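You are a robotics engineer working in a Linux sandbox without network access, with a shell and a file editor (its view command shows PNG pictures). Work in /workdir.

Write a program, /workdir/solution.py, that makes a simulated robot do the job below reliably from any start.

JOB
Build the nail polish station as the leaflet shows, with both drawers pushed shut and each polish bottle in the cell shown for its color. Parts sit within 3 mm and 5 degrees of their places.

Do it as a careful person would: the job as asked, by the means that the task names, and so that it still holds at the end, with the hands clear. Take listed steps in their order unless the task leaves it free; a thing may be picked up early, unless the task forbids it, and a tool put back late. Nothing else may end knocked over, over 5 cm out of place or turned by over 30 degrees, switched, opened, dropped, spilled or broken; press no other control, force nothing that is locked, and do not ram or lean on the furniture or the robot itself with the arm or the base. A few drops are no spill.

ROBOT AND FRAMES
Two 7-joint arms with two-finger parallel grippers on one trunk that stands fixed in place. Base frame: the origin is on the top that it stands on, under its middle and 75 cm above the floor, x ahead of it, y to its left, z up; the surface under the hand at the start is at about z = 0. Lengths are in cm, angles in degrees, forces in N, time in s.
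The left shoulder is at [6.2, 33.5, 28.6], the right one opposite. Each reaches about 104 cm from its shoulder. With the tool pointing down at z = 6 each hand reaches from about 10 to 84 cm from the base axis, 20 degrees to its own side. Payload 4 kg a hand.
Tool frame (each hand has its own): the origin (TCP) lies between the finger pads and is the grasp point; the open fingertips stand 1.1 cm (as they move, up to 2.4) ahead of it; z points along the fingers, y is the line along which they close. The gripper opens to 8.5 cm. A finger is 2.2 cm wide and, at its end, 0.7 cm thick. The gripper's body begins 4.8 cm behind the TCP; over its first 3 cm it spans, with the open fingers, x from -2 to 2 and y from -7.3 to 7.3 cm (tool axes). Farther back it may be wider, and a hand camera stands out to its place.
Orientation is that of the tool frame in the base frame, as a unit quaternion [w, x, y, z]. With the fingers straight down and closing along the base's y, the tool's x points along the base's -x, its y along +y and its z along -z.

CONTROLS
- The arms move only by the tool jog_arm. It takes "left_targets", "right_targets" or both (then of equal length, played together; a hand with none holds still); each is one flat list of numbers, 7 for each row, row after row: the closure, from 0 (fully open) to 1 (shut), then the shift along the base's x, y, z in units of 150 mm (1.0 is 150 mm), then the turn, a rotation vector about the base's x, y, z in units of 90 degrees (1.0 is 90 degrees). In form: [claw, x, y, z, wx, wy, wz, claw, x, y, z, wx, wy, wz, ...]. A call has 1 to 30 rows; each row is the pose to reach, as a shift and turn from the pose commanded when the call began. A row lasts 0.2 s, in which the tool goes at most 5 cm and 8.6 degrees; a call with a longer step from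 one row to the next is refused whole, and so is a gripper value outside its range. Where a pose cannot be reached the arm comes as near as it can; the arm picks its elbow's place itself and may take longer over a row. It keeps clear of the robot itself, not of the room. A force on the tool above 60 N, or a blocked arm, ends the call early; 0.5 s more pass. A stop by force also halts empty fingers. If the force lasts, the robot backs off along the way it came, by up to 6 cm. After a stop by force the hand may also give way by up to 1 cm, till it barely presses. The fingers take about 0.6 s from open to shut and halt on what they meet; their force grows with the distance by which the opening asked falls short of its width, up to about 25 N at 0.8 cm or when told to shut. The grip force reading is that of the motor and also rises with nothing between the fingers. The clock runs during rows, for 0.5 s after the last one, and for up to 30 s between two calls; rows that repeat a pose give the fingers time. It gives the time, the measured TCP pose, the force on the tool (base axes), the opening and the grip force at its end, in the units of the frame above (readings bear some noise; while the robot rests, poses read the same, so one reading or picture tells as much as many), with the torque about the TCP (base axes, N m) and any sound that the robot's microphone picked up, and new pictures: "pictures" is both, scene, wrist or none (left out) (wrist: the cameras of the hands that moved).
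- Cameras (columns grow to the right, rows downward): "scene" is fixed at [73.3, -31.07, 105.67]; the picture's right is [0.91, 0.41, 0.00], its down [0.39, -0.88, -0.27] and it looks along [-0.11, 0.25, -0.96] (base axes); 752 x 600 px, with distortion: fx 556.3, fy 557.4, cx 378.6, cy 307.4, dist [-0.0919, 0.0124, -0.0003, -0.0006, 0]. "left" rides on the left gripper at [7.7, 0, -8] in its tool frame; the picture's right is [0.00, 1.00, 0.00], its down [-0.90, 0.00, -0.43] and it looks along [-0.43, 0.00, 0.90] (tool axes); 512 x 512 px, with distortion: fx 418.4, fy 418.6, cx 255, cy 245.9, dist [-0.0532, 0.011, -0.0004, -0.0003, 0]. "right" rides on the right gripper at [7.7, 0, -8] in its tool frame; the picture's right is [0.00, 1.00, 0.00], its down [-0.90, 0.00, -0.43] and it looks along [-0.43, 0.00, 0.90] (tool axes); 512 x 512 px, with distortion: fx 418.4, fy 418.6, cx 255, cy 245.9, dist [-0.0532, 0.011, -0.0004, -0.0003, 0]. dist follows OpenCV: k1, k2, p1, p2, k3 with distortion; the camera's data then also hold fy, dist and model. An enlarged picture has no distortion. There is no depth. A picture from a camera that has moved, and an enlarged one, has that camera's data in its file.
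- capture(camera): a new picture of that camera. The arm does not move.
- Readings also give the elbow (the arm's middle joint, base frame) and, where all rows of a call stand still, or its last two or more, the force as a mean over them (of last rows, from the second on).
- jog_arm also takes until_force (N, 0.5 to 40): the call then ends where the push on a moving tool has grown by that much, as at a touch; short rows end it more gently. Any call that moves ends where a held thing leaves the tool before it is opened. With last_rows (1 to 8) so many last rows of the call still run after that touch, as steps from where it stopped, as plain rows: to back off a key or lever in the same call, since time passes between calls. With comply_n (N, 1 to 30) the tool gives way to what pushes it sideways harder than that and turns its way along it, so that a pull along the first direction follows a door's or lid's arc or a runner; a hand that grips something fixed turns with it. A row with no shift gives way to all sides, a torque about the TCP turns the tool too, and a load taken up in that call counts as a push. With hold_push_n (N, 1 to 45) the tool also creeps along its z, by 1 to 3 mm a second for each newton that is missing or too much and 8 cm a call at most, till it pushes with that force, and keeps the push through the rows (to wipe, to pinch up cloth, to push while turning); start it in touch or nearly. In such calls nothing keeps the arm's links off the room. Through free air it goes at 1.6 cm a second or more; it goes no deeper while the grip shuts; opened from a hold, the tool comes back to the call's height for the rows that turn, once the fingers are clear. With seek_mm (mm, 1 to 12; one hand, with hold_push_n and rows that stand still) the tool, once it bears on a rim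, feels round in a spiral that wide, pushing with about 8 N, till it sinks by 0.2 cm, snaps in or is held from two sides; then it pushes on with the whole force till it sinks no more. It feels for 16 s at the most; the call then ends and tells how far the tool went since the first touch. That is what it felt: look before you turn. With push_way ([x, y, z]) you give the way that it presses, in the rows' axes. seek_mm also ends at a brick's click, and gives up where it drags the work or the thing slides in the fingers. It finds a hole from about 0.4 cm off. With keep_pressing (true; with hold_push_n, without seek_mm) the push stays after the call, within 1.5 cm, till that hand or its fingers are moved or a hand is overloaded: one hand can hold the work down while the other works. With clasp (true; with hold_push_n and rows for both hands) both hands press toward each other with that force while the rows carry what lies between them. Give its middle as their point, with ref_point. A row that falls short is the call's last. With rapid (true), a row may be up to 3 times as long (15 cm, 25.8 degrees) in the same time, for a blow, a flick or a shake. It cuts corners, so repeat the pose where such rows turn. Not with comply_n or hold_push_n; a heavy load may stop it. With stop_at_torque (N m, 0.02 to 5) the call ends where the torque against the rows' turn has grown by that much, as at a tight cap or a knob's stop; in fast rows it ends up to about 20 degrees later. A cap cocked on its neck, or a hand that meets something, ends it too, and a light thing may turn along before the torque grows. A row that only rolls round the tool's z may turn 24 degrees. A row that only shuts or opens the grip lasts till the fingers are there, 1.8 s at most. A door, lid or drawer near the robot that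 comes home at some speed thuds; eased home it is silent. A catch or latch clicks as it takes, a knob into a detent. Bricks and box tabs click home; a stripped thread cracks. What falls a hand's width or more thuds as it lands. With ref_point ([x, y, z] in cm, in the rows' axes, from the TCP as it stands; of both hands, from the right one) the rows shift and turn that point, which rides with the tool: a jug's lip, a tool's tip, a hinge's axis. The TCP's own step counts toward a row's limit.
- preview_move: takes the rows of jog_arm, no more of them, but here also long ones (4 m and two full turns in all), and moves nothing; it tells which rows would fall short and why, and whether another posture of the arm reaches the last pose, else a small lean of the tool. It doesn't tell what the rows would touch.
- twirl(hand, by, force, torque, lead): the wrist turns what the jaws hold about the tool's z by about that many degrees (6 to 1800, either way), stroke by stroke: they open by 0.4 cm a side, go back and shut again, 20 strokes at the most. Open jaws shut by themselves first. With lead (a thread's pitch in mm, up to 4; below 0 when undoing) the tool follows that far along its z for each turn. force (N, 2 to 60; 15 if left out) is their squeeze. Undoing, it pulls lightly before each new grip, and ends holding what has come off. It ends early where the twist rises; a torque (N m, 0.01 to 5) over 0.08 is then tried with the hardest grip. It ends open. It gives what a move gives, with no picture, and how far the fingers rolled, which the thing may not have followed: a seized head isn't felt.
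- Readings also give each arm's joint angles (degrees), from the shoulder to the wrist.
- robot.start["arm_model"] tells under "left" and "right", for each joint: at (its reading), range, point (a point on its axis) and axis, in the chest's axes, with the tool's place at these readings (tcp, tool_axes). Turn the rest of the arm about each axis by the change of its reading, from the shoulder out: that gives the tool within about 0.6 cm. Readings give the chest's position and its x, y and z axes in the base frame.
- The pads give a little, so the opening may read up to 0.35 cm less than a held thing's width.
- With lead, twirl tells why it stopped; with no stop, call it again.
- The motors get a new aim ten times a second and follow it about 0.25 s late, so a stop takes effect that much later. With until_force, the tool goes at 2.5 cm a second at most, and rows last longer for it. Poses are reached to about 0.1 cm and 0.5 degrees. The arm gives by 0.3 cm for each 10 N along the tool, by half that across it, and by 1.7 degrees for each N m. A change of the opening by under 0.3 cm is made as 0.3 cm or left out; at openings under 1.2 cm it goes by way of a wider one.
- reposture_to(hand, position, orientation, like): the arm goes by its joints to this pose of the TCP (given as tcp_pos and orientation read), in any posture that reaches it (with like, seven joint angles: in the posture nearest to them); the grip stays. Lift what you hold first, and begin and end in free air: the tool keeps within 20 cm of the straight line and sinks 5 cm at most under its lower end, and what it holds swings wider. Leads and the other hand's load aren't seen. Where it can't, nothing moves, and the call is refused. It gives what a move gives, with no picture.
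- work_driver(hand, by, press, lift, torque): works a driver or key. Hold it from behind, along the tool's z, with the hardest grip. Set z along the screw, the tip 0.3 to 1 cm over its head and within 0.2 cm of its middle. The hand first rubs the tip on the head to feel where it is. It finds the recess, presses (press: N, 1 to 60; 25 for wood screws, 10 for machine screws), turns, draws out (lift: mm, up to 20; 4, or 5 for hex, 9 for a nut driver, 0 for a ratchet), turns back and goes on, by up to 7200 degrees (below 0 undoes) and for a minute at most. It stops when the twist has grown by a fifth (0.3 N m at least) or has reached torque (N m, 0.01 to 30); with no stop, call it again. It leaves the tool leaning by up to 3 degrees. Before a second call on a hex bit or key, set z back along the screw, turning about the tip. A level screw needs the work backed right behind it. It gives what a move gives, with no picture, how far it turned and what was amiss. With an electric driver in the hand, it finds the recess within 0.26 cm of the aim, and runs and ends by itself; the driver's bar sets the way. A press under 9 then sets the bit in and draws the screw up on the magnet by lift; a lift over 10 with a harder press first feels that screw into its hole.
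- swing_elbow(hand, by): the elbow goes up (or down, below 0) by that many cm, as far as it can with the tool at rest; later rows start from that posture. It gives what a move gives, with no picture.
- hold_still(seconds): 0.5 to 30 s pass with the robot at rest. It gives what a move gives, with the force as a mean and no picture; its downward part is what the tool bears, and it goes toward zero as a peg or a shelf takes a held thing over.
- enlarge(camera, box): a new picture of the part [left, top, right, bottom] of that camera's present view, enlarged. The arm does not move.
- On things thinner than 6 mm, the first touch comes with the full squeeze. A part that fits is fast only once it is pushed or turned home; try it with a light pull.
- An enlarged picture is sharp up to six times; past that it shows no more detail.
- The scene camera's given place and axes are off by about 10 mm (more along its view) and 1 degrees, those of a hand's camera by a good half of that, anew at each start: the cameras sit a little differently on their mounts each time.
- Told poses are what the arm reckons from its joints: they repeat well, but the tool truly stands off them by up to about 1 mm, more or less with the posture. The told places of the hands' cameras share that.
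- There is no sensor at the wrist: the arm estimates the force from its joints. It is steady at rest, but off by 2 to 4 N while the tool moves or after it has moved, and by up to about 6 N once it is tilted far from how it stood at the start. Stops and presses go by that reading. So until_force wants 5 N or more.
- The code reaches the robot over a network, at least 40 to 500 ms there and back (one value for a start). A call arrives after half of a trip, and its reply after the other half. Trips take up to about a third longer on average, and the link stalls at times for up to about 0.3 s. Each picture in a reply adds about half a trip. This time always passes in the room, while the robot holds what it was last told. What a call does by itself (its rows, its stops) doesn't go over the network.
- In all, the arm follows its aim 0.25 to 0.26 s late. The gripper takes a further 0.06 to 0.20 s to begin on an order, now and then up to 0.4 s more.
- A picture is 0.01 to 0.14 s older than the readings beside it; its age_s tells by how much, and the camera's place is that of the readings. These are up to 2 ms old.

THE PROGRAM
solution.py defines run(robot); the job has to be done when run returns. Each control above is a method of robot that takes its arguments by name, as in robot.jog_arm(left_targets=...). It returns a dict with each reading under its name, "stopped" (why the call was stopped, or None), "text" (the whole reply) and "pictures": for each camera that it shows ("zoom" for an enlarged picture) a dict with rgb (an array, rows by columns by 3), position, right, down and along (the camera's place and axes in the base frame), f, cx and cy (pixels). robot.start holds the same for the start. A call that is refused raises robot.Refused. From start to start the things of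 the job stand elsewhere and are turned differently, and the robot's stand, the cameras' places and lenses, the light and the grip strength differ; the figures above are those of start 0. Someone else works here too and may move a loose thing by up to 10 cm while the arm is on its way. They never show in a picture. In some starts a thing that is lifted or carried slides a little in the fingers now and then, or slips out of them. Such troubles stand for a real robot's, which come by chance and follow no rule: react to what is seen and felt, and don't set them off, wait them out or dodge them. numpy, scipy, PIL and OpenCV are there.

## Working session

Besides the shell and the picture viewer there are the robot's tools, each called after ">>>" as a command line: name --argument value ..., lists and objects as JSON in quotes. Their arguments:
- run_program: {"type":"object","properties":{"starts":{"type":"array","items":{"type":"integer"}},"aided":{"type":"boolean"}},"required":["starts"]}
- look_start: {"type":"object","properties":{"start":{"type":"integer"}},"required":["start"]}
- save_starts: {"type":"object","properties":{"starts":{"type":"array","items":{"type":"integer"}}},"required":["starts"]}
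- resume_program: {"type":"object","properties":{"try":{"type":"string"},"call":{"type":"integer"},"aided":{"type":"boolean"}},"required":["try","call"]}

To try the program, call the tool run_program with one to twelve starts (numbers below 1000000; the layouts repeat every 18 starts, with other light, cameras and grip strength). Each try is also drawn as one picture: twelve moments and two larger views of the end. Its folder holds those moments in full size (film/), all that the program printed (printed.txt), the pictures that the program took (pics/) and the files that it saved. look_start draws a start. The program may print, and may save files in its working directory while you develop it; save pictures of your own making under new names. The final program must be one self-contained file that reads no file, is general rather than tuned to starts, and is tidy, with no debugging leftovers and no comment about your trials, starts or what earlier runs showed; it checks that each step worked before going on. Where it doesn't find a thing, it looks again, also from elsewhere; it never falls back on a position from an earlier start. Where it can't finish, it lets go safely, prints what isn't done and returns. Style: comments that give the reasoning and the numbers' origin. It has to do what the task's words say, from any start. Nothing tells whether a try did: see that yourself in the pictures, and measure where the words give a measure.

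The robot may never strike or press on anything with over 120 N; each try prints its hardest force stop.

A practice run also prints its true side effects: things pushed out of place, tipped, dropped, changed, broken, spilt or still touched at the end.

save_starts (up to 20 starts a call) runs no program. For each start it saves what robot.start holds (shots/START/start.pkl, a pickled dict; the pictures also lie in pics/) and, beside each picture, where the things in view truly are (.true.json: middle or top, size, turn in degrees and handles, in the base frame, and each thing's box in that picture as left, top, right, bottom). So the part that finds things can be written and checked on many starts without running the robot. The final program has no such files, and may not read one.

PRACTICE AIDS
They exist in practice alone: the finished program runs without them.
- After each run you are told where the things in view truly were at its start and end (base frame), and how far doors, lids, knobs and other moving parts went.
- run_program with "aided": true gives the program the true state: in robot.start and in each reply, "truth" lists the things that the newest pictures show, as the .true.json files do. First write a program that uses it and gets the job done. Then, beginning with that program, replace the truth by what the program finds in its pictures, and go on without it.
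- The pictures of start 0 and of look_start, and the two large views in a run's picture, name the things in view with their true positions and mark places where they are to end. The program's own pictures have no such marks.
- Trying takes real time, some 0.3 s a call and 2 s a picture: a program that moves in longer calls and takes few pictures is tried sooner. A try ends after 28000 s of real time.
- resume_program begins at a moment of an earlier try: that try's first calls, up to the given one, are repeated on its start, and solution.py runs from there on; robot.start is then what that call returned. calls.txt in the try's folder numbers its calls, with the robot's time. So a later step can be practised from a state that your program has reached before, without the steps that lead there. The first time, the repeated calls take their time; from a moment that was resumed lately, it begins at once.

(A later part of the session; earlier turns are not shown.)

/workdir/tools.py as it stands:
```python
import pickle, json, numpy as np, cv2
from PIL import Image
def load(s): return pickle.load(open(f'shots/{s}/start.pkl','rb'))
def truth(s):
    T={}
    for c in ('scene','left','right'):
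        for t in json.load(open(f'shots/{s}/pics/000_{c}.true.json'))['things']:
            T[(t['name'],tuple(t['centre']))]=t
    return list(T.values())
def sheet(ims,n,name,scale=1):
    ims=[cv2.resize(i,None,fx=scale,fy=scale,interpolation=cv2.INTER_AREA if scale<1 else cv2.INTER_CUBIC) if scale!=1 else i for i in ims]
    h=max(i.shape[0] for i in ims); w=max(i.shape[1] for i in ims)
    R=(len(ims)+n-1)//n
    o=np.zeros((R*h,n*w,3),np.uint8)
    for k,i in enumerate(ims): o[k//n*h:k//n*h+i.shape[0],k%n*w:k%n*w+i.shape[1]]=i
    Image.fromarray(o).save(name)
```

View /workdir/v/sc0.png

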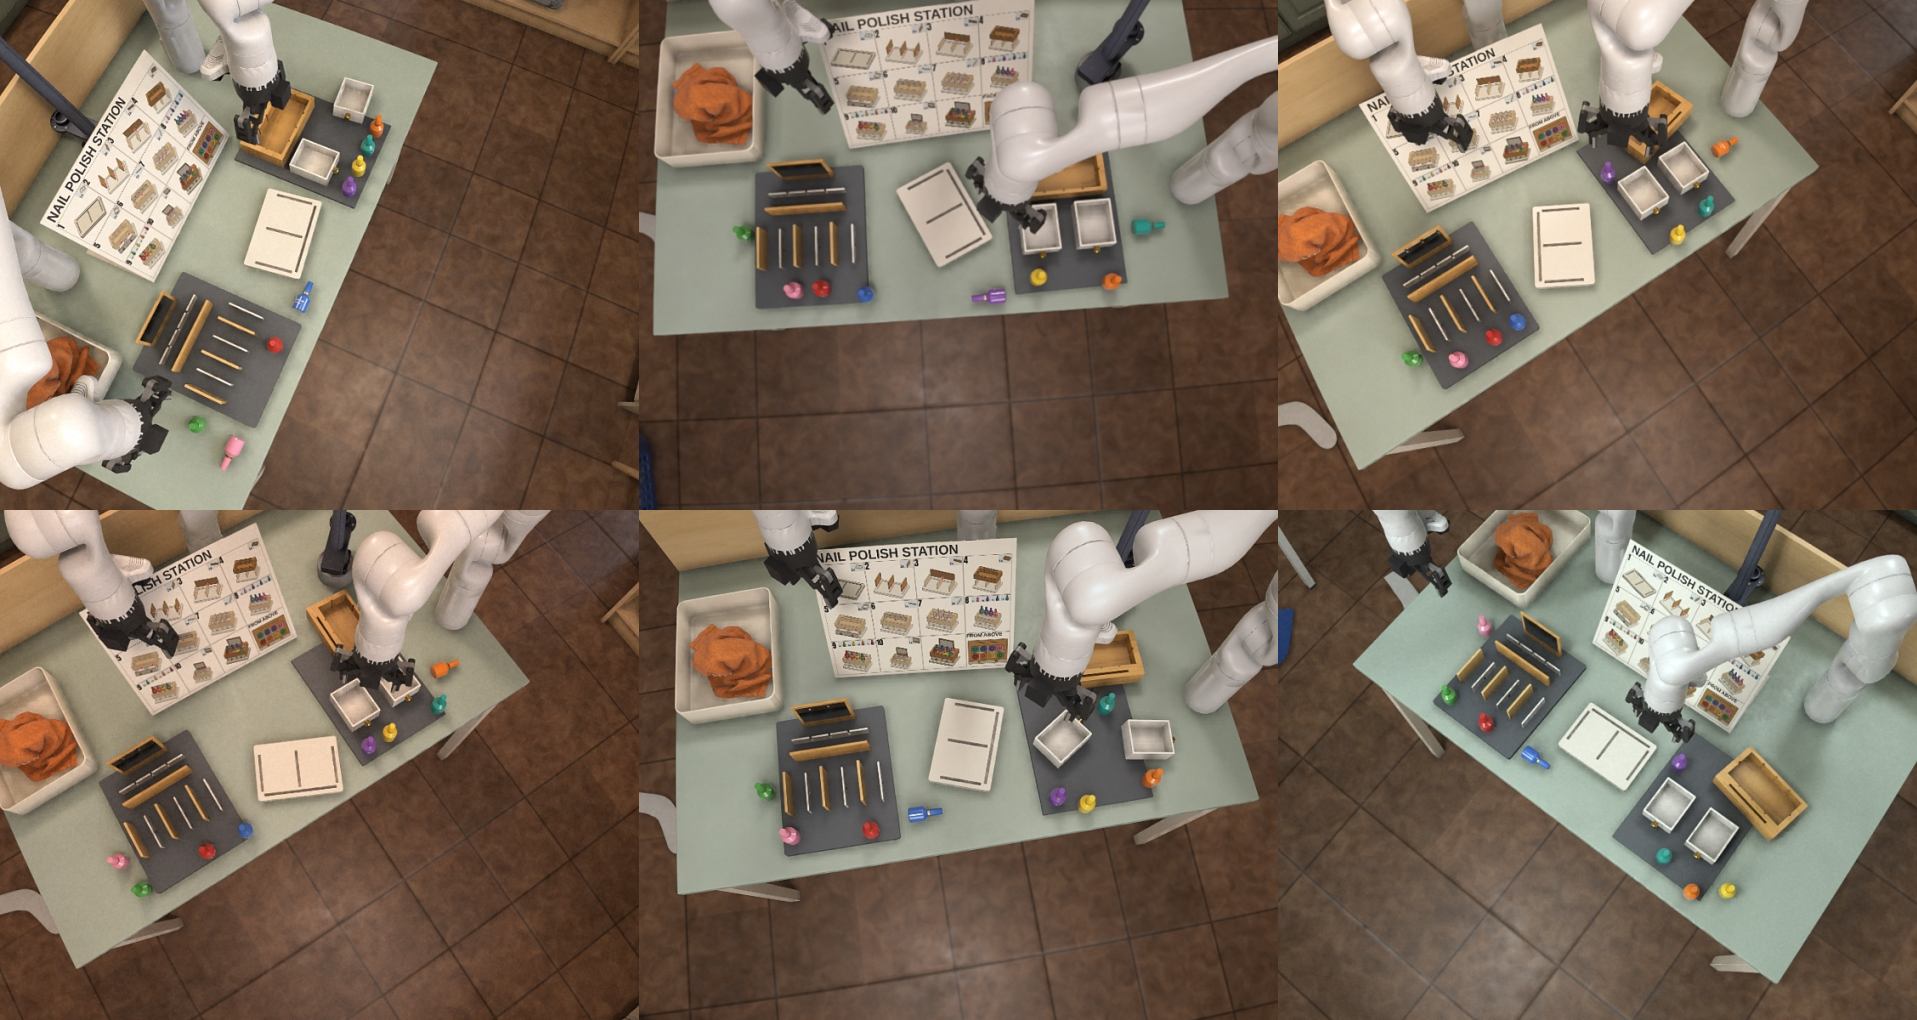

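View /workdir/v/sc1.png

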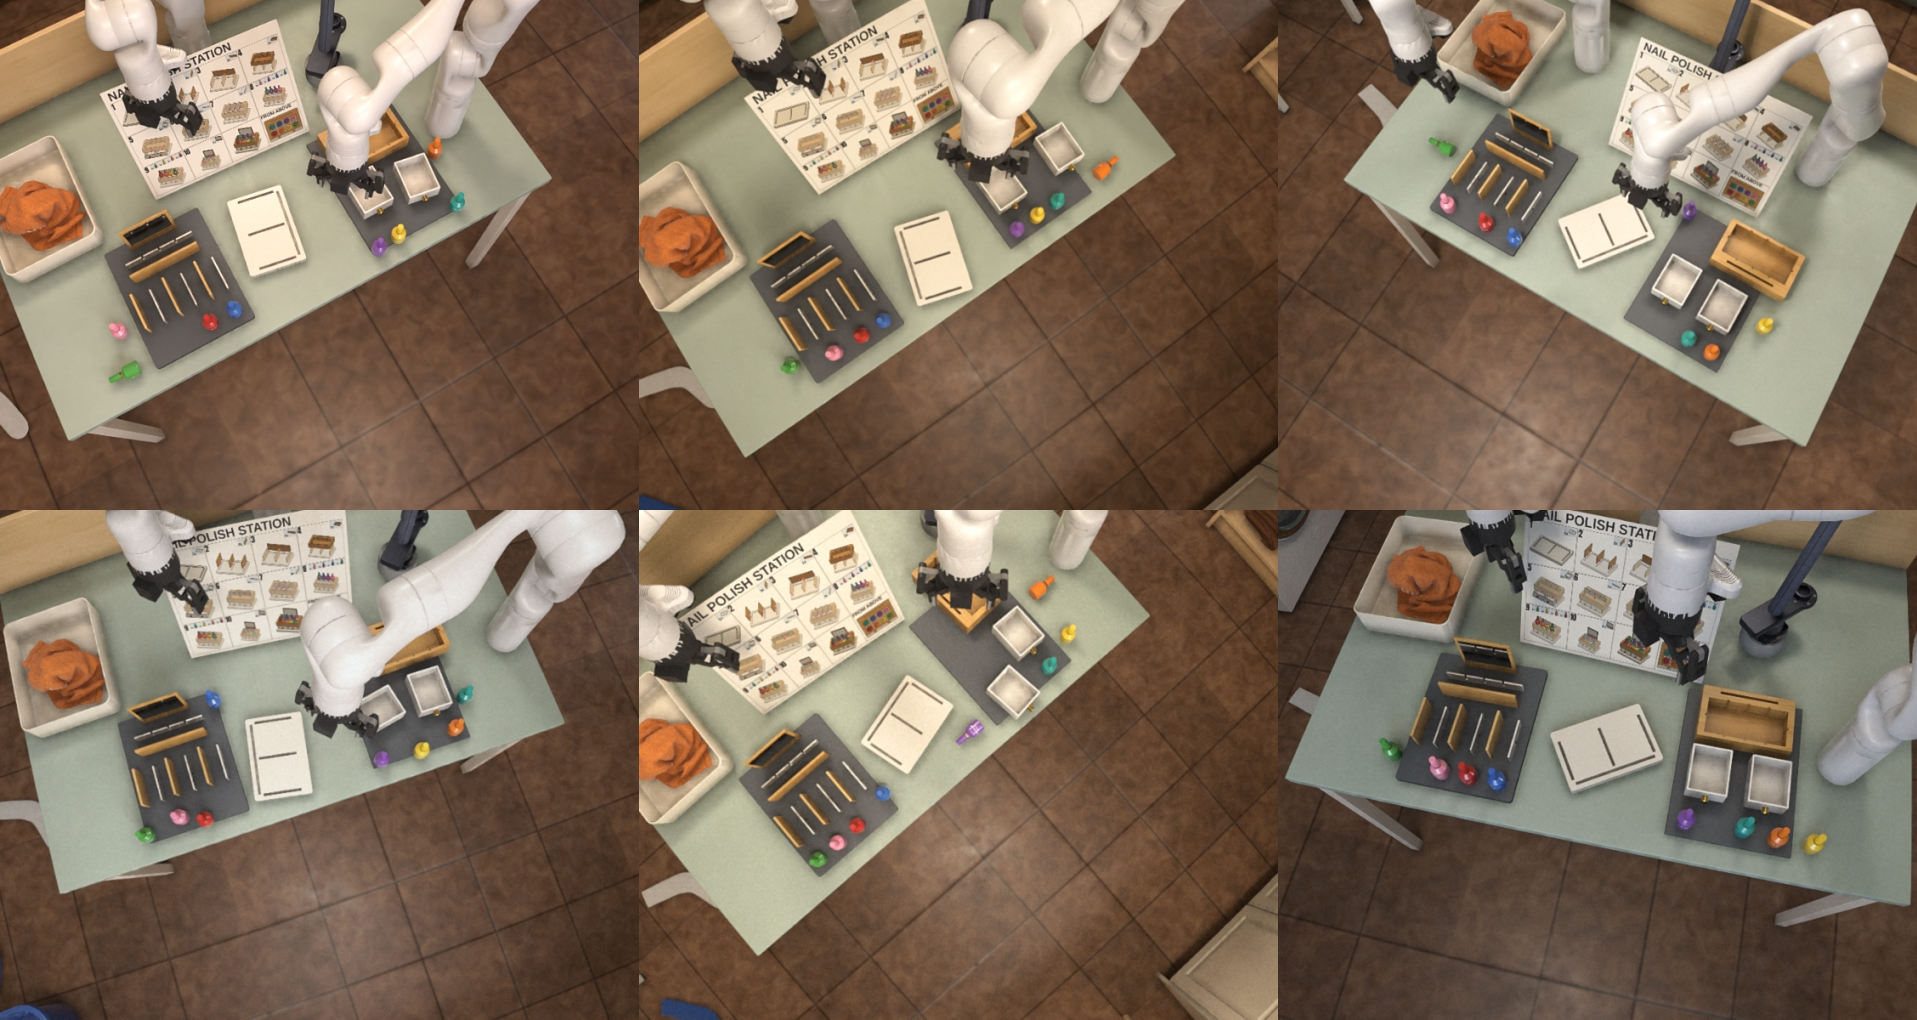

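View /workdir/v/sc2.png

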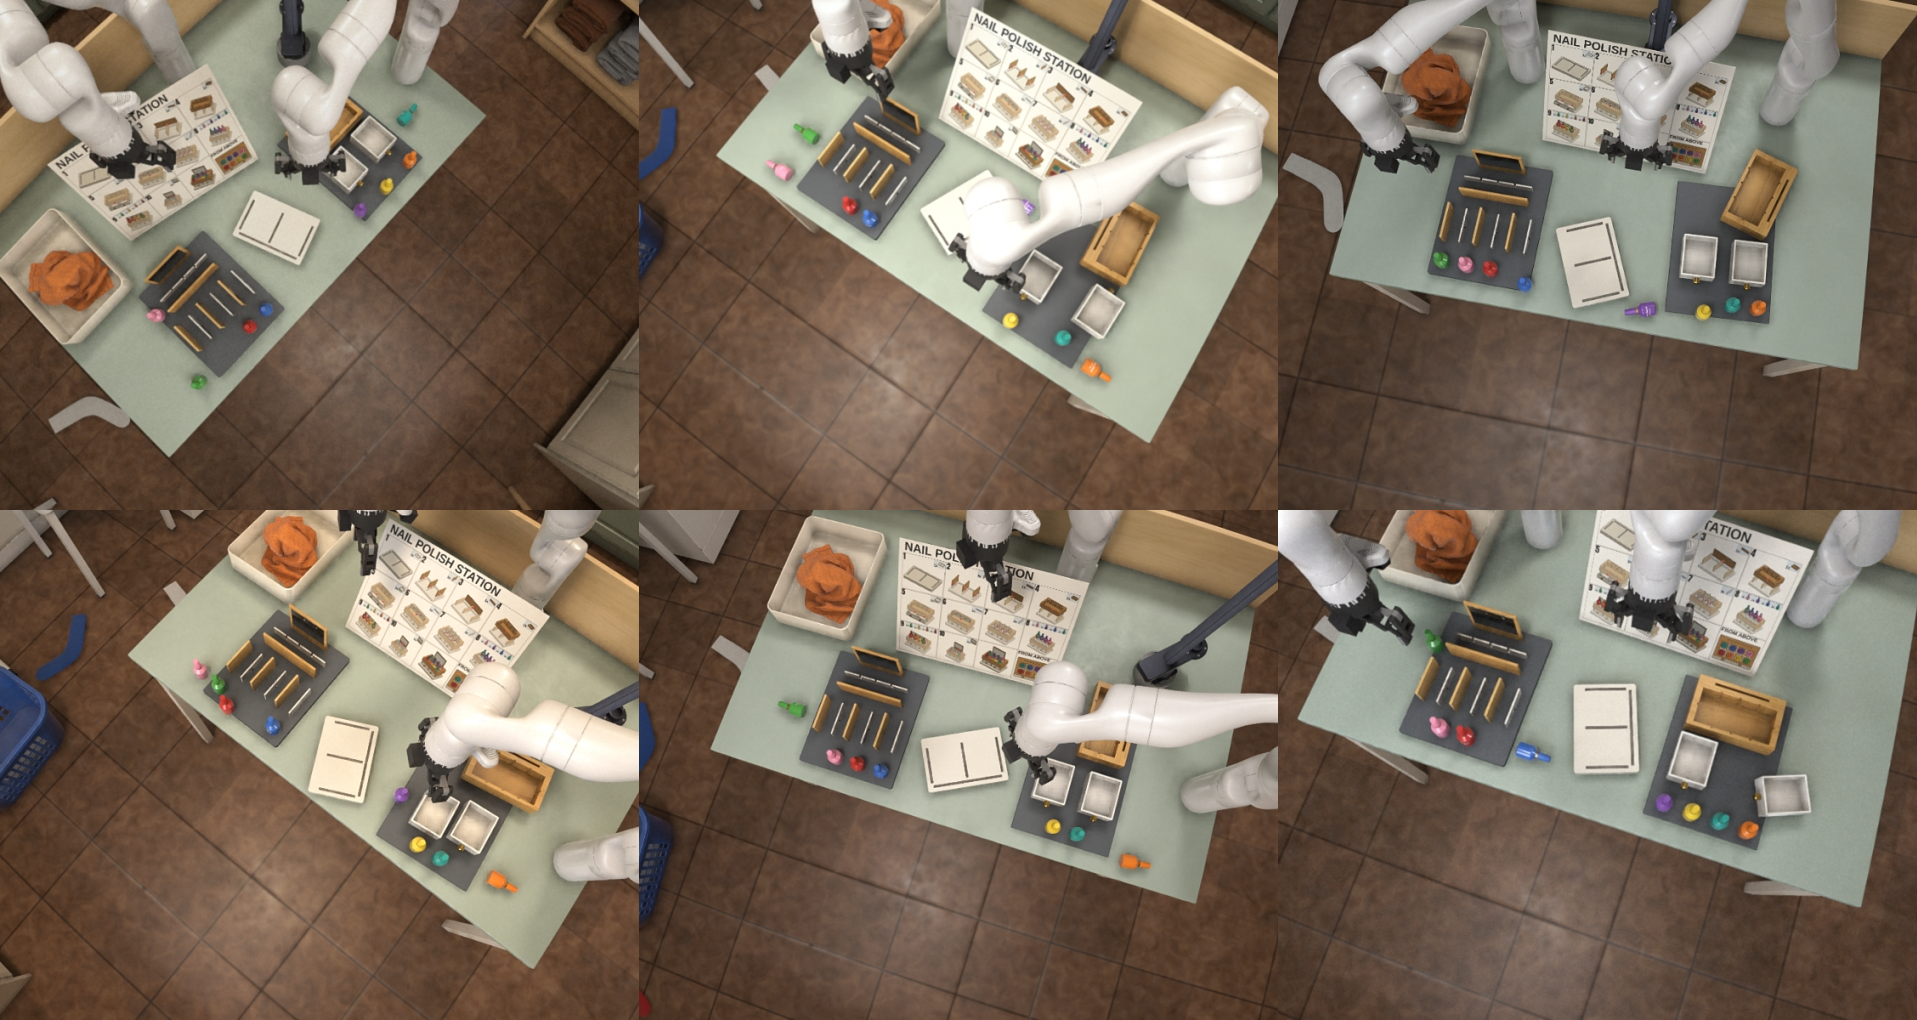

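```bash
cd /workdir; cat > solution.py <<'E'
import numpy as np, pickle
from PIL import Image
def run(robot):
    print(robot.start.keys())
    print(robot.start.get('truth'))
    # leaflet in start 0
    for i,b in enumerate([[40,50,320,340],[45,190,185,330],[90,130,220,260],[130,60,250,180],[170,110,290,230],[130,190,250,310],[275,85,460,240],[155,315,365,500],[280,215,390,335]]):
        r=robot.enlarge(camera='scene',box=b)
        p=r['pictures']['zoom']
        print({k:(v.shape if k=='rgb' else v) for k,v in p.items()})
        print(r['text'])
E
```

```text
(no output)
```

>>> run_program --starts '[0]' --aided true

```text
start 0: the program ran to its end; ended at 2 s after 9 calls; force stops 0; side effects: none; picture: runs/003_start0/film.png
truly, at the start (base frame, cm): station base middle [51.5, -2.4, 0.9], turned -82.0 degrees; short panel middle [51.8, -43.0, 3.1], turned 90.0 degrees; short panel middle [51.8, -35.0, 3.1], turned 90.0 degrees; short panel middle [51.8, -27.0, 3.1], turned 90.0 degrees; long panel middle [43.5, -33.0, 3.1], turned 90.0 degrees; bamboo tray middle [38.2, 23.0, 2.8], turned 90.0 degrees; small drawer middle [51.7, 17.0, 2.7], turned 90.0 degrees; small drawer middle [53.0, 36.7, 2.6], turned 6.0 degrees; long divider middle [39.5, -33.0, 1.9], turned 90.0 degrees; short divider middle [51.8, -39.0, 1.9], turned 90.0 degrees; short divider middle [51.8, -31.0, 1.9], turned 90.0 degrees; short divider middle [51.8, -23.0, 1.9], turned 90.0 degrees; polish bottle middle [61.1, -27.3, 4.8], turned -125.0 degrees; polish bottle middle [61.5, 32.0, 4.4], turned 90.0 degrees; polish bottle middle [61.5, 20.0, 4.4], turned 90.0 degrees; polish bottle middle [52.8, -49.7, 3.6], turned -80.0 degrees
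truly, at the end (base frame, cm): station base middle [51.5, -2.4, 0.9], turned -82.0 degrees; short panel middle [51.8, -43.0, 3.1], turned 90.0 degrees; short panel middle [51.8, -35.0, 3.1], turned 90.0 degrees; short panel middle [51.8, -27.0, 3.1], turned 90.0 degrees; long panel middle [43.5, -33.0, 3.1], turned 90.0 degrees; bamboo tray middle [38.2, 23.0, 2.8], turned 90.0 degrees; small drawer middle [51.7, 17.0, 2.7], turned 90.0 degrees; small drawer middle [53.0, 36.7, 2.6], turned 6.0 degrees; long divider middle [39.5, -33.0, 1.9], turned 90.0 degrees; short divider middle [51.8, -39.0, 1.9], turned 90.0 degrees; short divider middle [51.8, -31.0, 1.9], turned 90.0 degrees; short divider middle [51.8, -23.0, 1.9], turned 90.0 degrees; polish bottle middle [61.1, -27.3, 4.8], turned -125.0 degrees; polish bottle middle [61.5, 32.0, 4.4], turned 90.0 degrees; polish bottle middle [61.5, 20.0, 4.4], turned 90.0 degrees; polish bottle middle [52.8, -49.7, 3.6], turned -80.0 degrees
': 532.7, 'age_s': 0.111, 'rgb': (599, 752, 3)}
1.96 times; it has an f, cx and cy of its own
{'position': array([ 73.3 , -31.07, 105.67]), 'right': array([0.9123, 0.4096, 0.    ]), 'down': array([ 0.394 , -0.8776, -0.2732]), 'along': array([-0.1119,  0.2492, -0.962 ]), 'f': 2300.1, 'cx': 1496.0, 'cy': 502.4, 'age_s': 0.092, 'rgb': (599, 752, 3)}
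4.13 times; it has an f, cx and cy of its own
{'position': array([ 73.3 , -31.07, 105.67]), 'right': array([0.9123, 0.4096, 0.    ]), 'down': array([ 0.394 , -0.8776, -0.2732]), 'along': array([-0.1119,  0.2492, -0.962 ]), 'f': 2460.3, 'cx': 1389.3, 'cy': 809.8, 'age_s': 0.102, 'rgb': (599, 752, 3)}
4.42 times; it has an f, cx and cy of its own
{'position': array([ 73.3 , -31.07, 105.67]), 'right': array([0.9123, 0.4096, 0.    ]), 'down': array([ 0.394 , -0.8776, -0.2732]), 'along': array([-0.1119,  0.2492, -0.962 ]), 'f': 2607.9, 'cx': 1284.2, 'cy': 1200.5, 'age_s': 0.093, 'rgb': (599, 752, 3)}
4.69 times; it has an f, cx and cy of its own
{'position': array([ 73.3 , -31.07, 105.67]), 'right': array([0.9123, 0.4096, 0.    ]), 'down': array([ 0.394 , -0.8776, -0.2732]), 'along': array([-0.1119,  0.2492, -0.962 ]), 'f': 2681.9, 'cx': 1105.2, 'cy': 972.8, 'age_s': 0.103, 'rgb': (599, 752, 3)}
4.82 times; it has an f, cx and cy of its own
{'position': array([ 73.3 , -31.07, 105.67]), 'right': array([0.9123, 0.4096, 0.    ]), 'down': array([ 0.394 , -0.8776, -0.2732]), 'along': array([-0.1119,  0.2492, -0.962 ]), 'f': 2722.4, 'cx': 1313.7, 'cy': 586.0, 'age_s': 0.084, 'rgb': (599, 752, 3)}
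4.89 times; it has an f, cx and cy of its own
{'position': array([ 73.3 , -31.07, 105.67]), 'right': array([0.9123, 0.4096, 0.    ]), 'down': array([ 0.394 , -0.8776, -0.2732]), 'along': array([-0.1119,  0.2492, -0.962 ]), 'f': 2101.9, 'cx': 418.5, 'cy': 853.4, 'age_s': 0.108, 'rgb': (599, 752, 3)}
3.78 times; it has an f, cx and cy of its own
{'position': array([ 73.3 , -31.07, 105.67]), 'right': array([0.9123, 0.4096, 0.    ]), 'down': array([ 0.394 , -0.8776, -0.2732]), 'along': array([-0.1119,  0.2492, -0.962 ]), 'f': 1756.4, 'cx': 759.5, 'cy': -24.0, 'age_s': 0.095, 'rgb': (599, 752, 3)}
3.16 times; it has an f, cx and cy of its own
{'position': array([ 73.3 , -31.07, 105.67]), 'right': array([0.9123, 0.4096, 0.    ]), 'down': array([ 0.394 , -0.8776, -0.2732]), 'along': array([-0.1119,  0.2492, -0.962 ]), 'f': 2768.2, 'cx': 593.9, 'cy': 461.2, 'age_s': 0.086, 'rgb': (599, 752, 3)}
4.98 times; it has an f, cx and cy of its own
```

```bash
cd /workdir; ls -R runs/003_start0; head -c 1500 runs/003_start0/printed.txt; cat runs/003_start0/calls.txt
```

```text
runs/003_start0:
calls.txt
film
film.png
pics
printed.txt
solution.py

runs/003_start0/film:
00_0s.png
01_0s.png
02_0s.png
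03_0s.png
04_0s.png
05_0s.png
06_2s.png
07_2s.png
08_2s.png
09_2s.png
10_2s.png
11_2s.png

runs/003_start0/pics:
000_left.json
000_left.png
000_right.json
000_right.png
000_scene.json
000_scene.png
001_zoom.json
001_zoom.png
002_zoom.json
002_zoom.png
003_zoom.json
003_zoom.png
004_zoom.json
004_zoom.png
005_zoom.json
005_zoom.png
006_zoom.json
006_zoom.png
007_zoom.json
007_zoom.png
008_zoom.json
008_zoom.png
009_zoom.json
009_zoom.png
dict_keys(['stopped', 'text', 'time_s', 'left_tcp_pos', 'left_orientation', 'left_wrist_force', 'left_torque', 'left_finger_gap', 'left_grasp_force', 'left_joint angles', 'left_elbow', 'right_tcp_pos', 'right_orientation', 'right_wrist_force', 'right_torque', 'right_finger_gap', 'right_grasp_force', 'right_joint angles', 'right_elbow', 'chest position', 'chest axes', 'truth', 'pictures', 'arm_model'])
[{'name': 'station base', 'centre': [51.5, -2.4, 0.9], 'size': [20.0, 13.7, 1.8], 'yaw': -82.0, 'tilt': 0, 'foot_top_z': [0.0, 1.8]}, {'name': 'short panel', 'centre': [51.8, -43.0, 3.1], 'size': [0.6, 8.9, 5.4], 'yaw': 90.0, 'tilt': 0, 'foot_top_z': [0.4, 5.8]}, {'name': 'short panel', 'centre': [51.8, -35.0, 3.1], 'size': [0.6, 8.9, 5.4], 'yaw': 90.0, 'tilt': 0, 'foot_top_z': [0.4, 5.8]}, {'name': 'short panel', 'centre': [51.8, -27.0, 3.1], 'size': [0.6, 8.9, 5.4], 'yaw': 90.0, 'tilt': 0, 'foot_top_z': [0.4, 5.8]}, {'name': 'long panel', 'centre': [43.5, -33.0, 3.1], 'size': [17.0, 0.6, 5.4], 'yaw': 90.0, 'tilt': 0, 'foot_top_z': [0.4, 5.8]}, {'name': 'bamboo tray', 'centre': [38.2, 23.0, 2.8], 'size': [19.4, 11.7, 4.0], 'yaw': 90.0, 'tilt': 0, 'foot_top_z': [0.8, 4.8]}, {'name': 'small drawer', 'centre': [51.7, 17.0, 2.7], 'size': [8.0, 11.4, 3.8], 'yaw': 90.0, 'tilt': 0, 'foot_top_z': [0.8, 4.6]}, {'name': 'small drawer', 'centre': [53.0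, 36.7, 2.6], 'size': [8.0, 11.4, 3.8], 'yaw': 6.0, 'tilt': 7, 'foot_top_z': [0.0, 5.2]}, {'name': 'long divider', 'centre': [39.5, -33.0, 1 0.1 s enlarge
2 0.3 s enlarge
3 0.5 s enlarge
4 0.7 s enlarge
5 0.9 s enlarge
6 1.1 s enlarge
7 1.3 s enlarge
8 1.5 s enlarge
9 1.7 s enlarge
```

View /workdir/runs/003_start0/film.png

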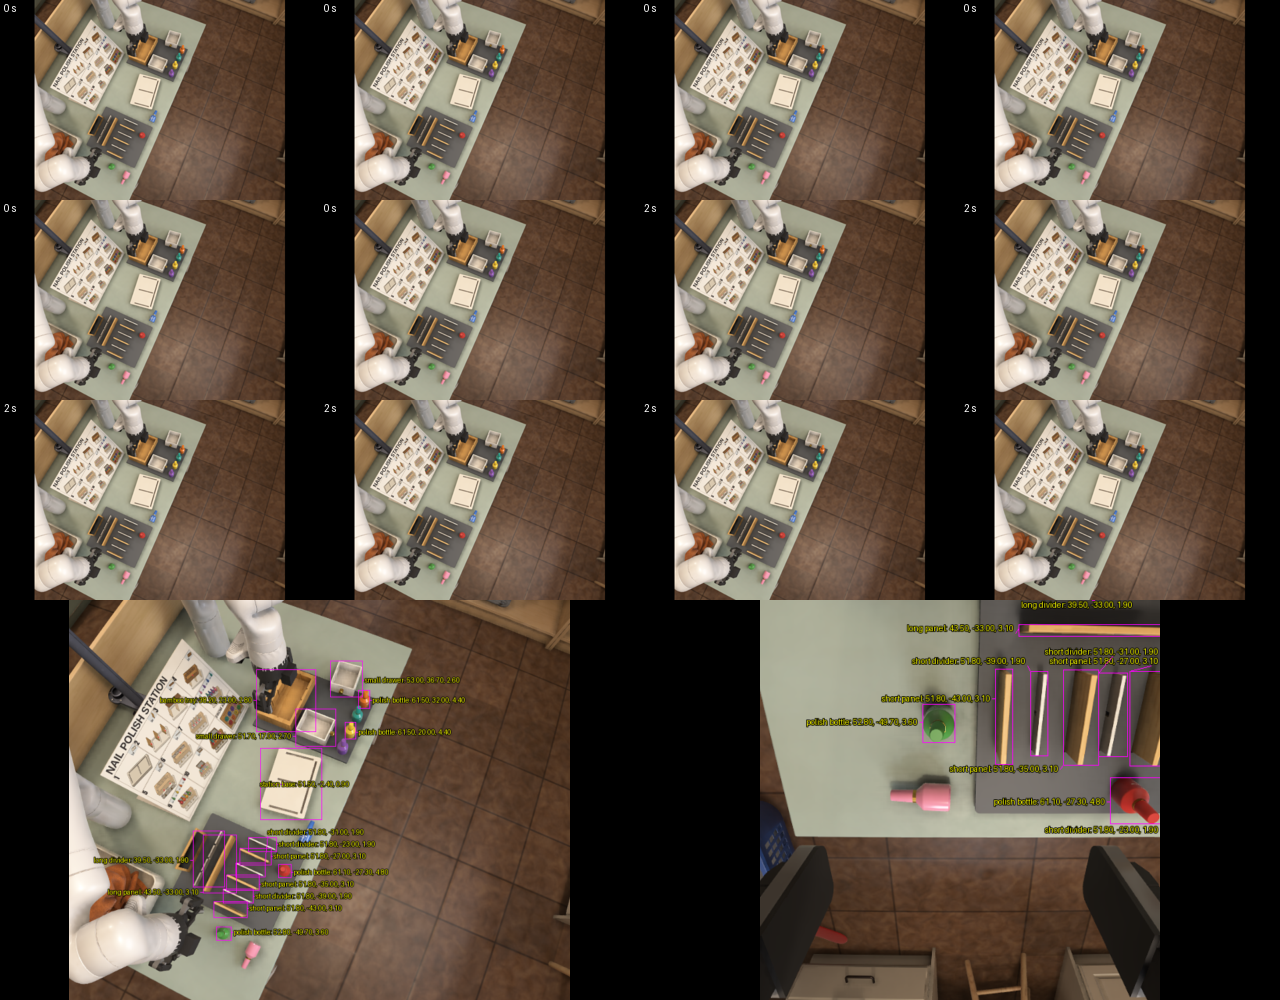

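```bash
cd /workdir; python3 -c "
from tools import *
L=lambda i:np.array(Image.open(f'runs/003_start0/pics/{i:03d}_zoom.png').convert('RGB'))
def rot(i):
    im=Image.fromarray(L(i)).rotate(-60,expand=False,resample=Image.BICUBIC); return np.array(im)
sheet([rot(i) for i in (2,3,4,5)],2,'v/leaf.png',1.2)
sheet([L(i) for i in (7,8,9,6)],2,'v/parts.png',1.2)
"
```

```text
(no output)
```

View /workdir/v/leaf.png

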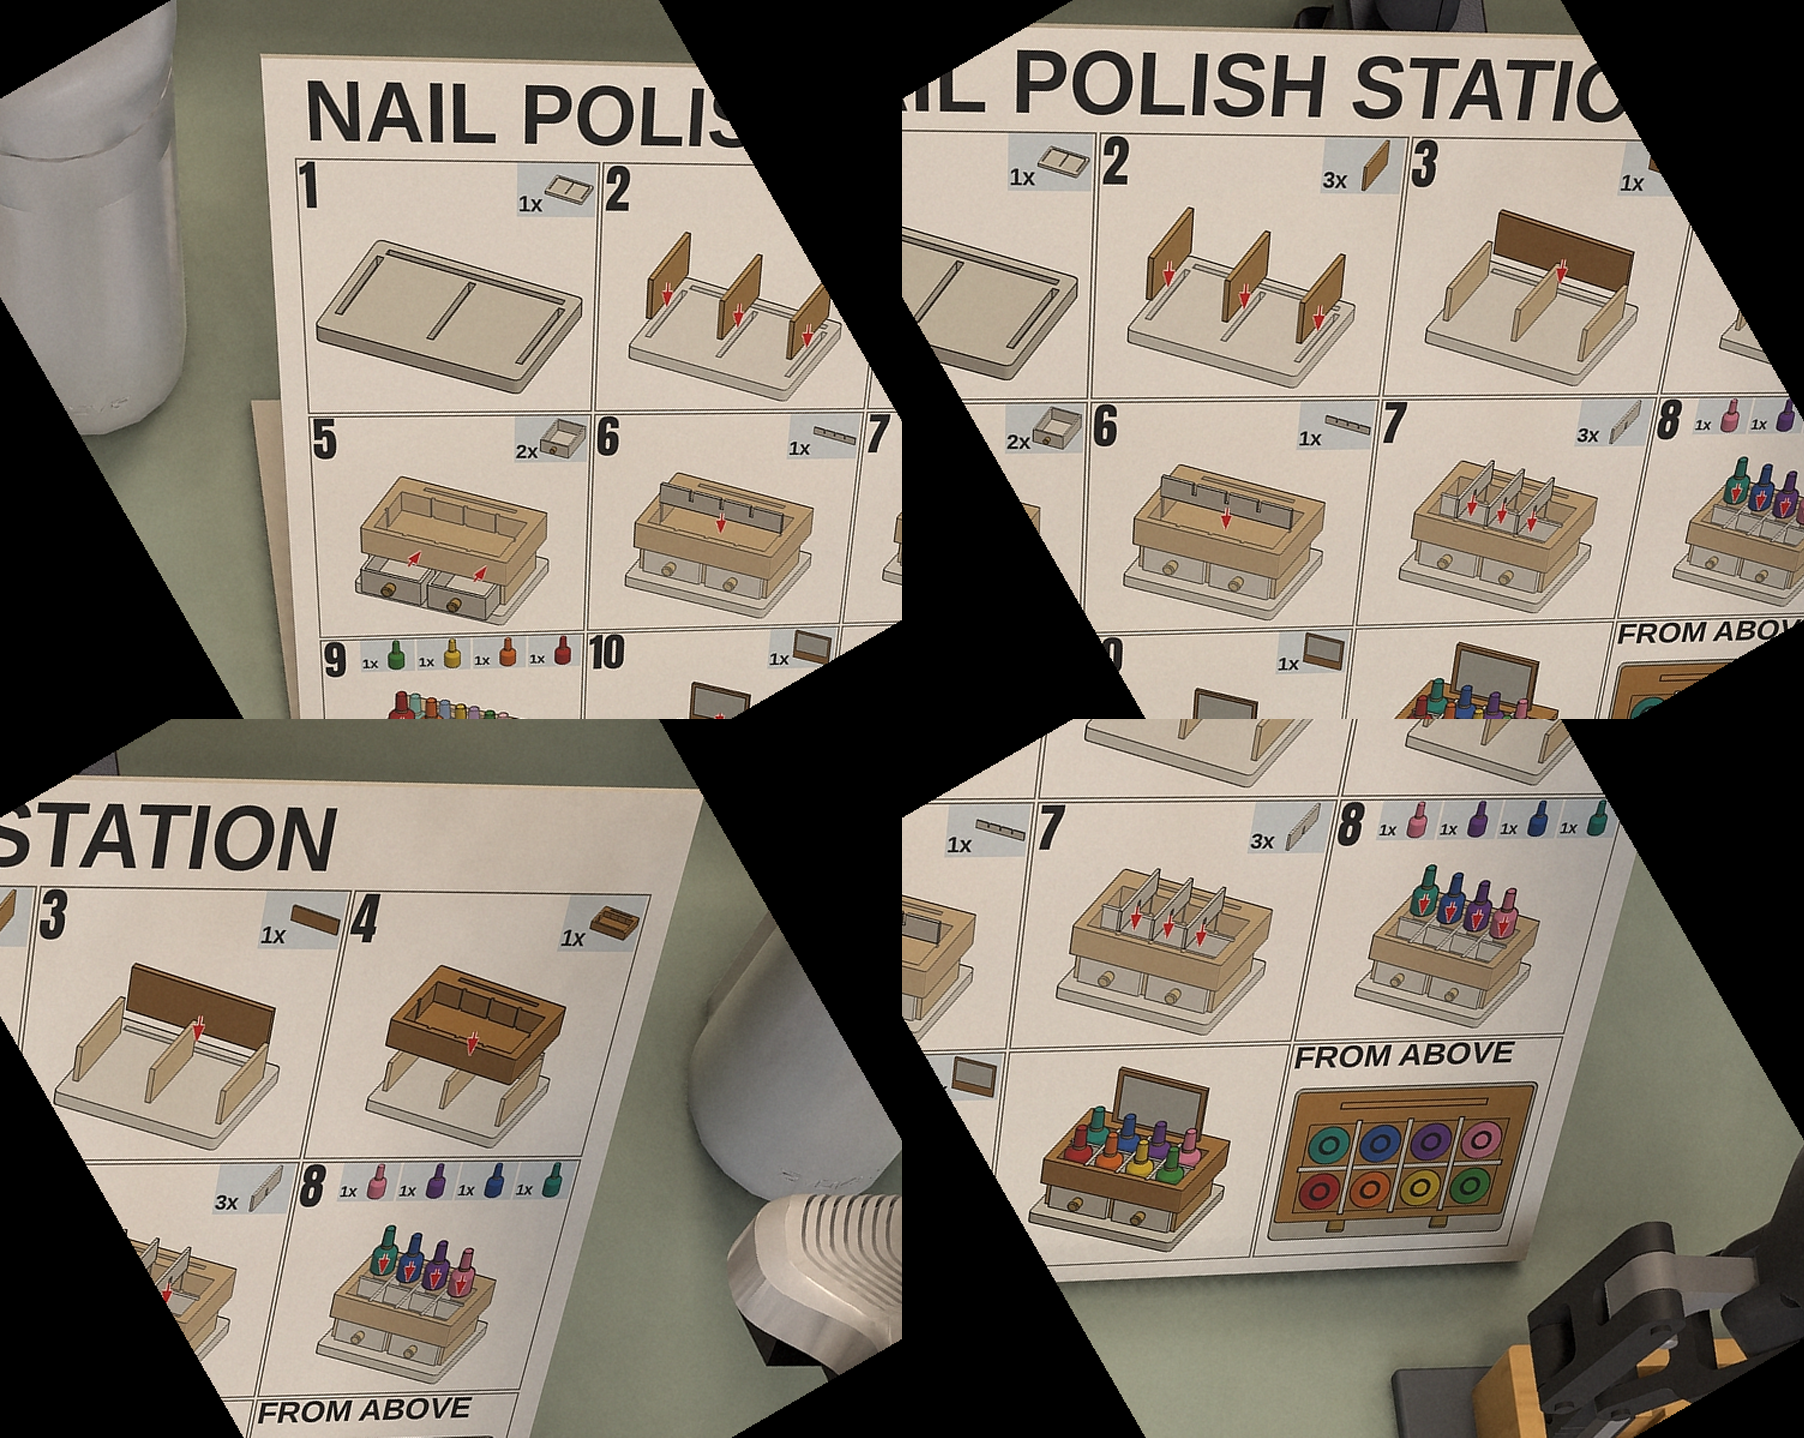

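View /workdir/v/parts.png

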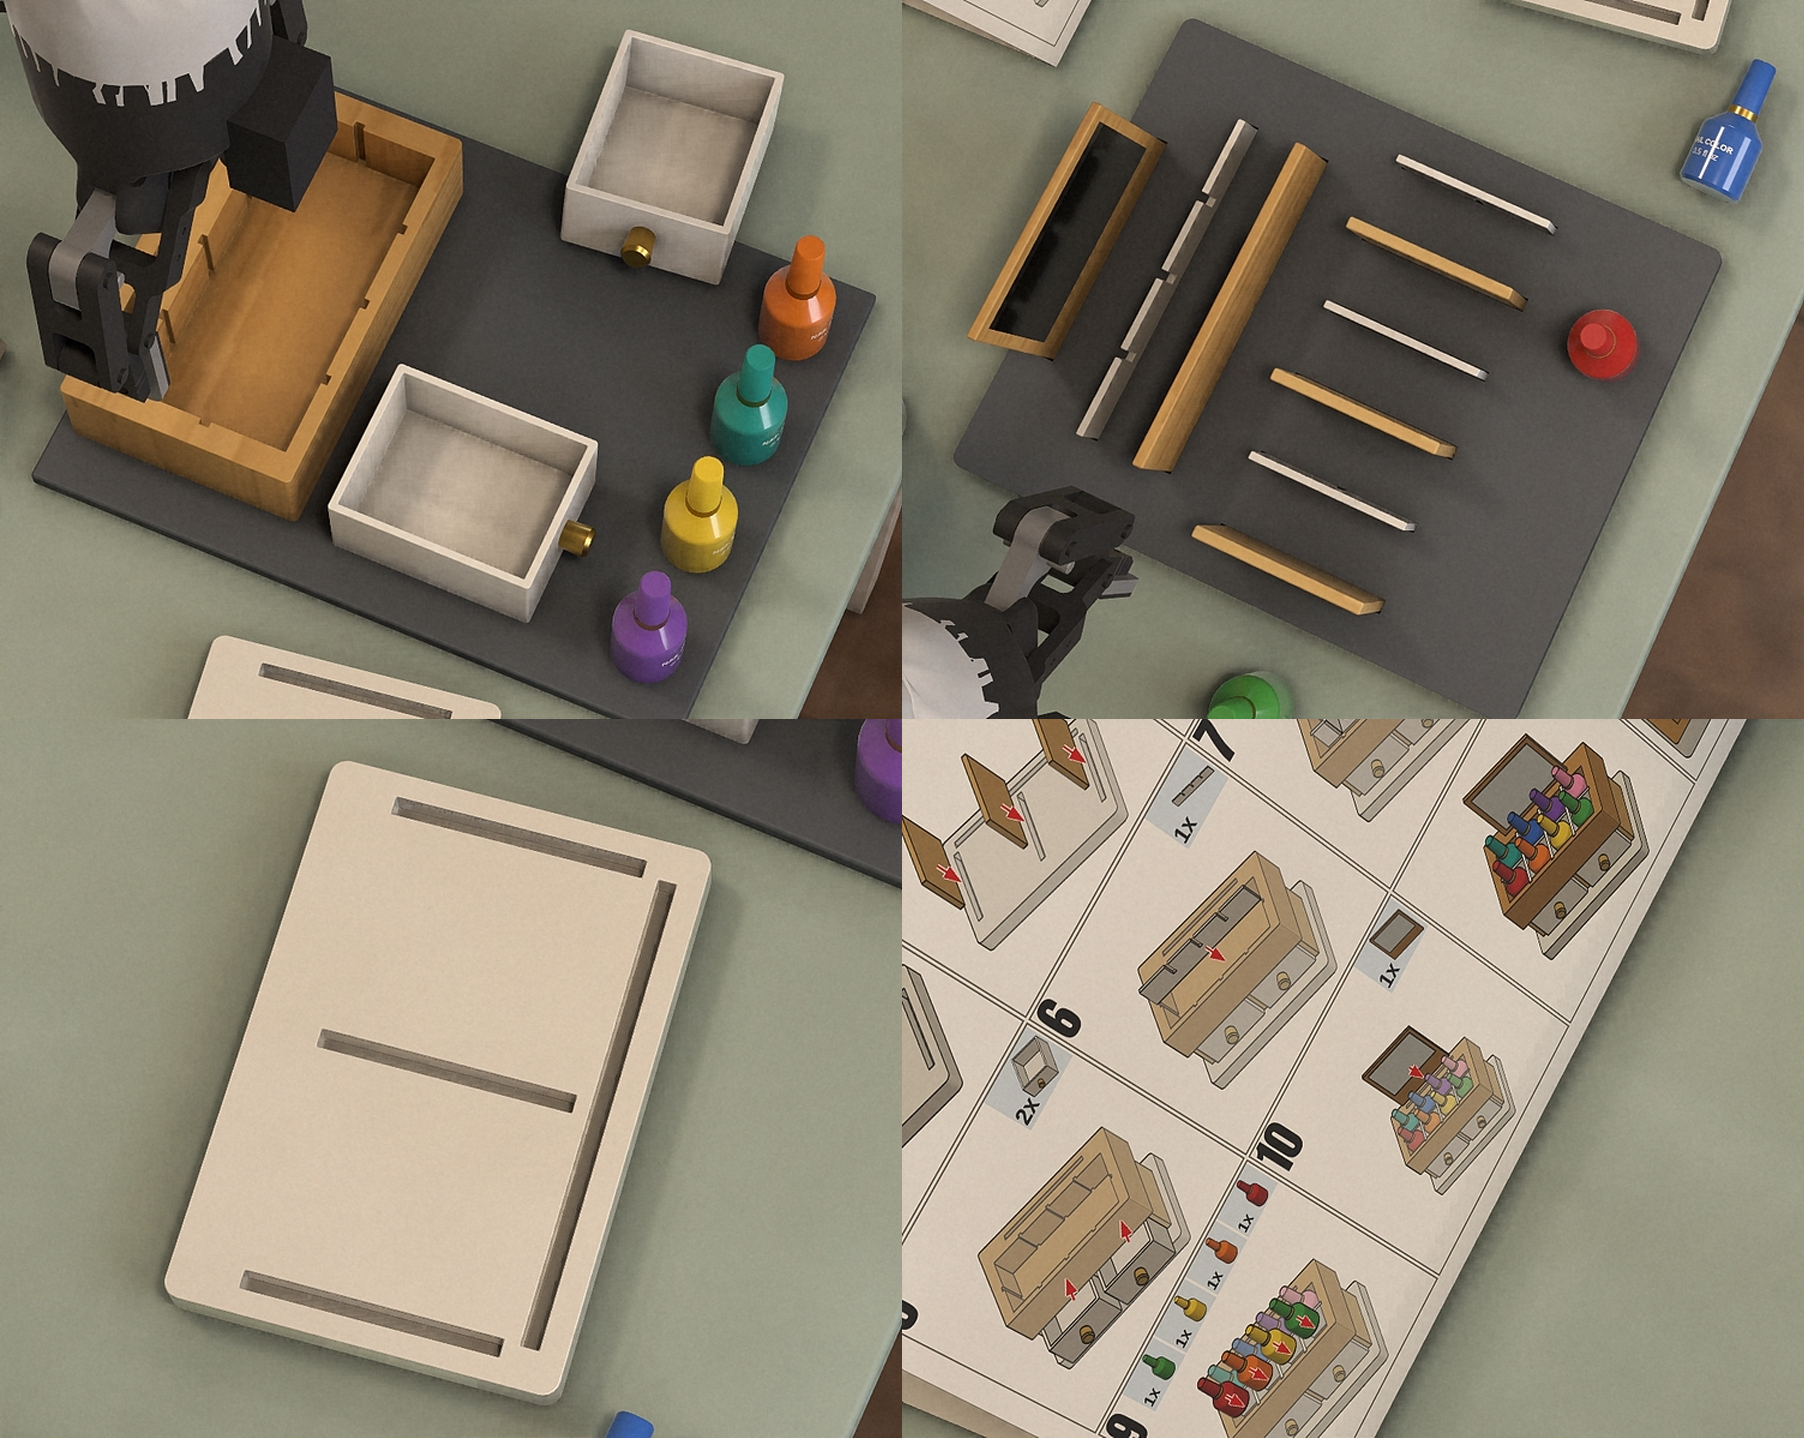

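```bash
cd /workdir
cat > xlib.py <<'E'
import numpy as np, pickle, time
from scipy.spatial.transform import Rotation as Rot
R0=np.diag([-1.,1,-1])
def rz(d): return Rot.from_euler('z',d,degrees=True).as_matrix()
def ry(d): return Rot.from_euler('y',d,degrees=True).as_matrix()
def rx(d): return Rot.from_euler('x',d,degrees=True).as_matrix()
class X:
    def __init__(s,robot):
        s.r=robot; s.st=dict(robot.start); s.grip={'left':0,'right':0}; s.log=[]
    def upd(s,r):
        s.st.update(r); return r
    def pose(s,h):
        q=s.st[h+'_orientation']; return np.array(s.st[h+'_tcp_pos']),Rot.from_quat([*q[1:],q[0]]).as_matrix()
    def move(s,h,p,R=None,grip=None,step=4.,rstep=8.,**kw):
        p0,Ra=s.pose(h)
        if R is None: R=Ra
        if grip is not None: s.grip[h]=grip
        w=Rot.from_matrix(R@Ra.T).as_rotvec(degrees=True); d=np.array(p)-p0
        n=int(max(1,np.ceil(np.linalg.norm(d)/step),np.ceil(np.linalg.norm(w)/rstep)))
        while n>0:
            m=min(n,30); rows=[]
            for k in range(1,m+1): rows+=[s.grip[h],*(d*k/n/15),*(w*k/n/90)]
            r=s.upd(s.r.jog_arm(**{h+'_targets':[float(v) for v in rows]},**kw))
            d=d*(n-m)/n; w=w*(n-m)/n; n-=m
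            if r['stopped']: print('STOP',r['stopped']); break
        return r
    def shift(s,h,d,**kw):
        p,R=s.pose(h); return s.move(h,p+np.array(d),R,**kw)
    def look(s,h,P,yaw,dist,tilt=0):
        # tilt: angle of the view from straight down
        R=rz(yaw)@R0@ry(25.6-tilt)
        al=R@np.array([-.432,0,.902]); c=np.array(P)-al*dist
        r=s.move(h,c-R@np.array([7.7,0,-8]),R)
        print(h,'look',P,yaw,'err',np.round(c-R@np.array([7.7,0,-8])-s.pose(h)[0],2),s.st[h+'_joint angles'])
        return r
    def cap(s,h,box=None,tag=''):
        r=s.r.capture(camera=h) if box is None else s.r.enlarge(camera=h,box=box)
        s.upd(r); pic=r['pictures'][h if box is None else 'zoom']
        s.log.append(dict(cam=h,tag=tag,pic=pic,st={k:v for k,v in s.st.items() if k not in('pictures',)}))
        return pic
    def save(s,name='log.pkl'): pickle.dump(s.log,open(name,'wb'))
E
cat > exp.py <<'E'
def run(robot):
    x=X(robot); t=time.time()
    import os; print(os.getcwd(), os.listdir('.'))
    for yaw,tilt in[(0,0),(0,30),(90,30),(180,30),(180,0),(260,30)]:
        x.look('left',[51.5,-2.4,1.8],yaw,24,tilt); x.cap('left',tag='base'); x.cap('left',[0,0,512,512],tag='base')
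    print(x.st['text'])
    x.move('left',[45,5,25],rz(180)@R0)
    for yaw,tilt in[(180,0),(180,30),(90,30),(0,30),(0,0)]:
        x.look('left',[38.2,23,4.8],yaw,24,tilt); x.cap('left',tag='tray')
    for yaw,tilt in[(0,0),(90,30),(180,40)]:
        x.look('left',[52,17,4.6],yaw,24,tilt); x.cap('left',tag='drawer')
    for yaw,tilt in[(0,0),(0,40),(90,40),(180,40)]:
        x.look('right',[46,-33,3],yaw,32,tilt); x.cap('right',tag='rack')
    r=robot.preview_move(right_targets=[0,3,0,0,0,0,0]); print(r)
    r=robot.preview_move(right_targets=[0,0,0,0,0,0,1,0,0,0,0,0,0,2]); print(r)
    x.save(); print(time.time()-t)
E
cat xlib.py exp.py > solution.py
```

```text
(no output)
```

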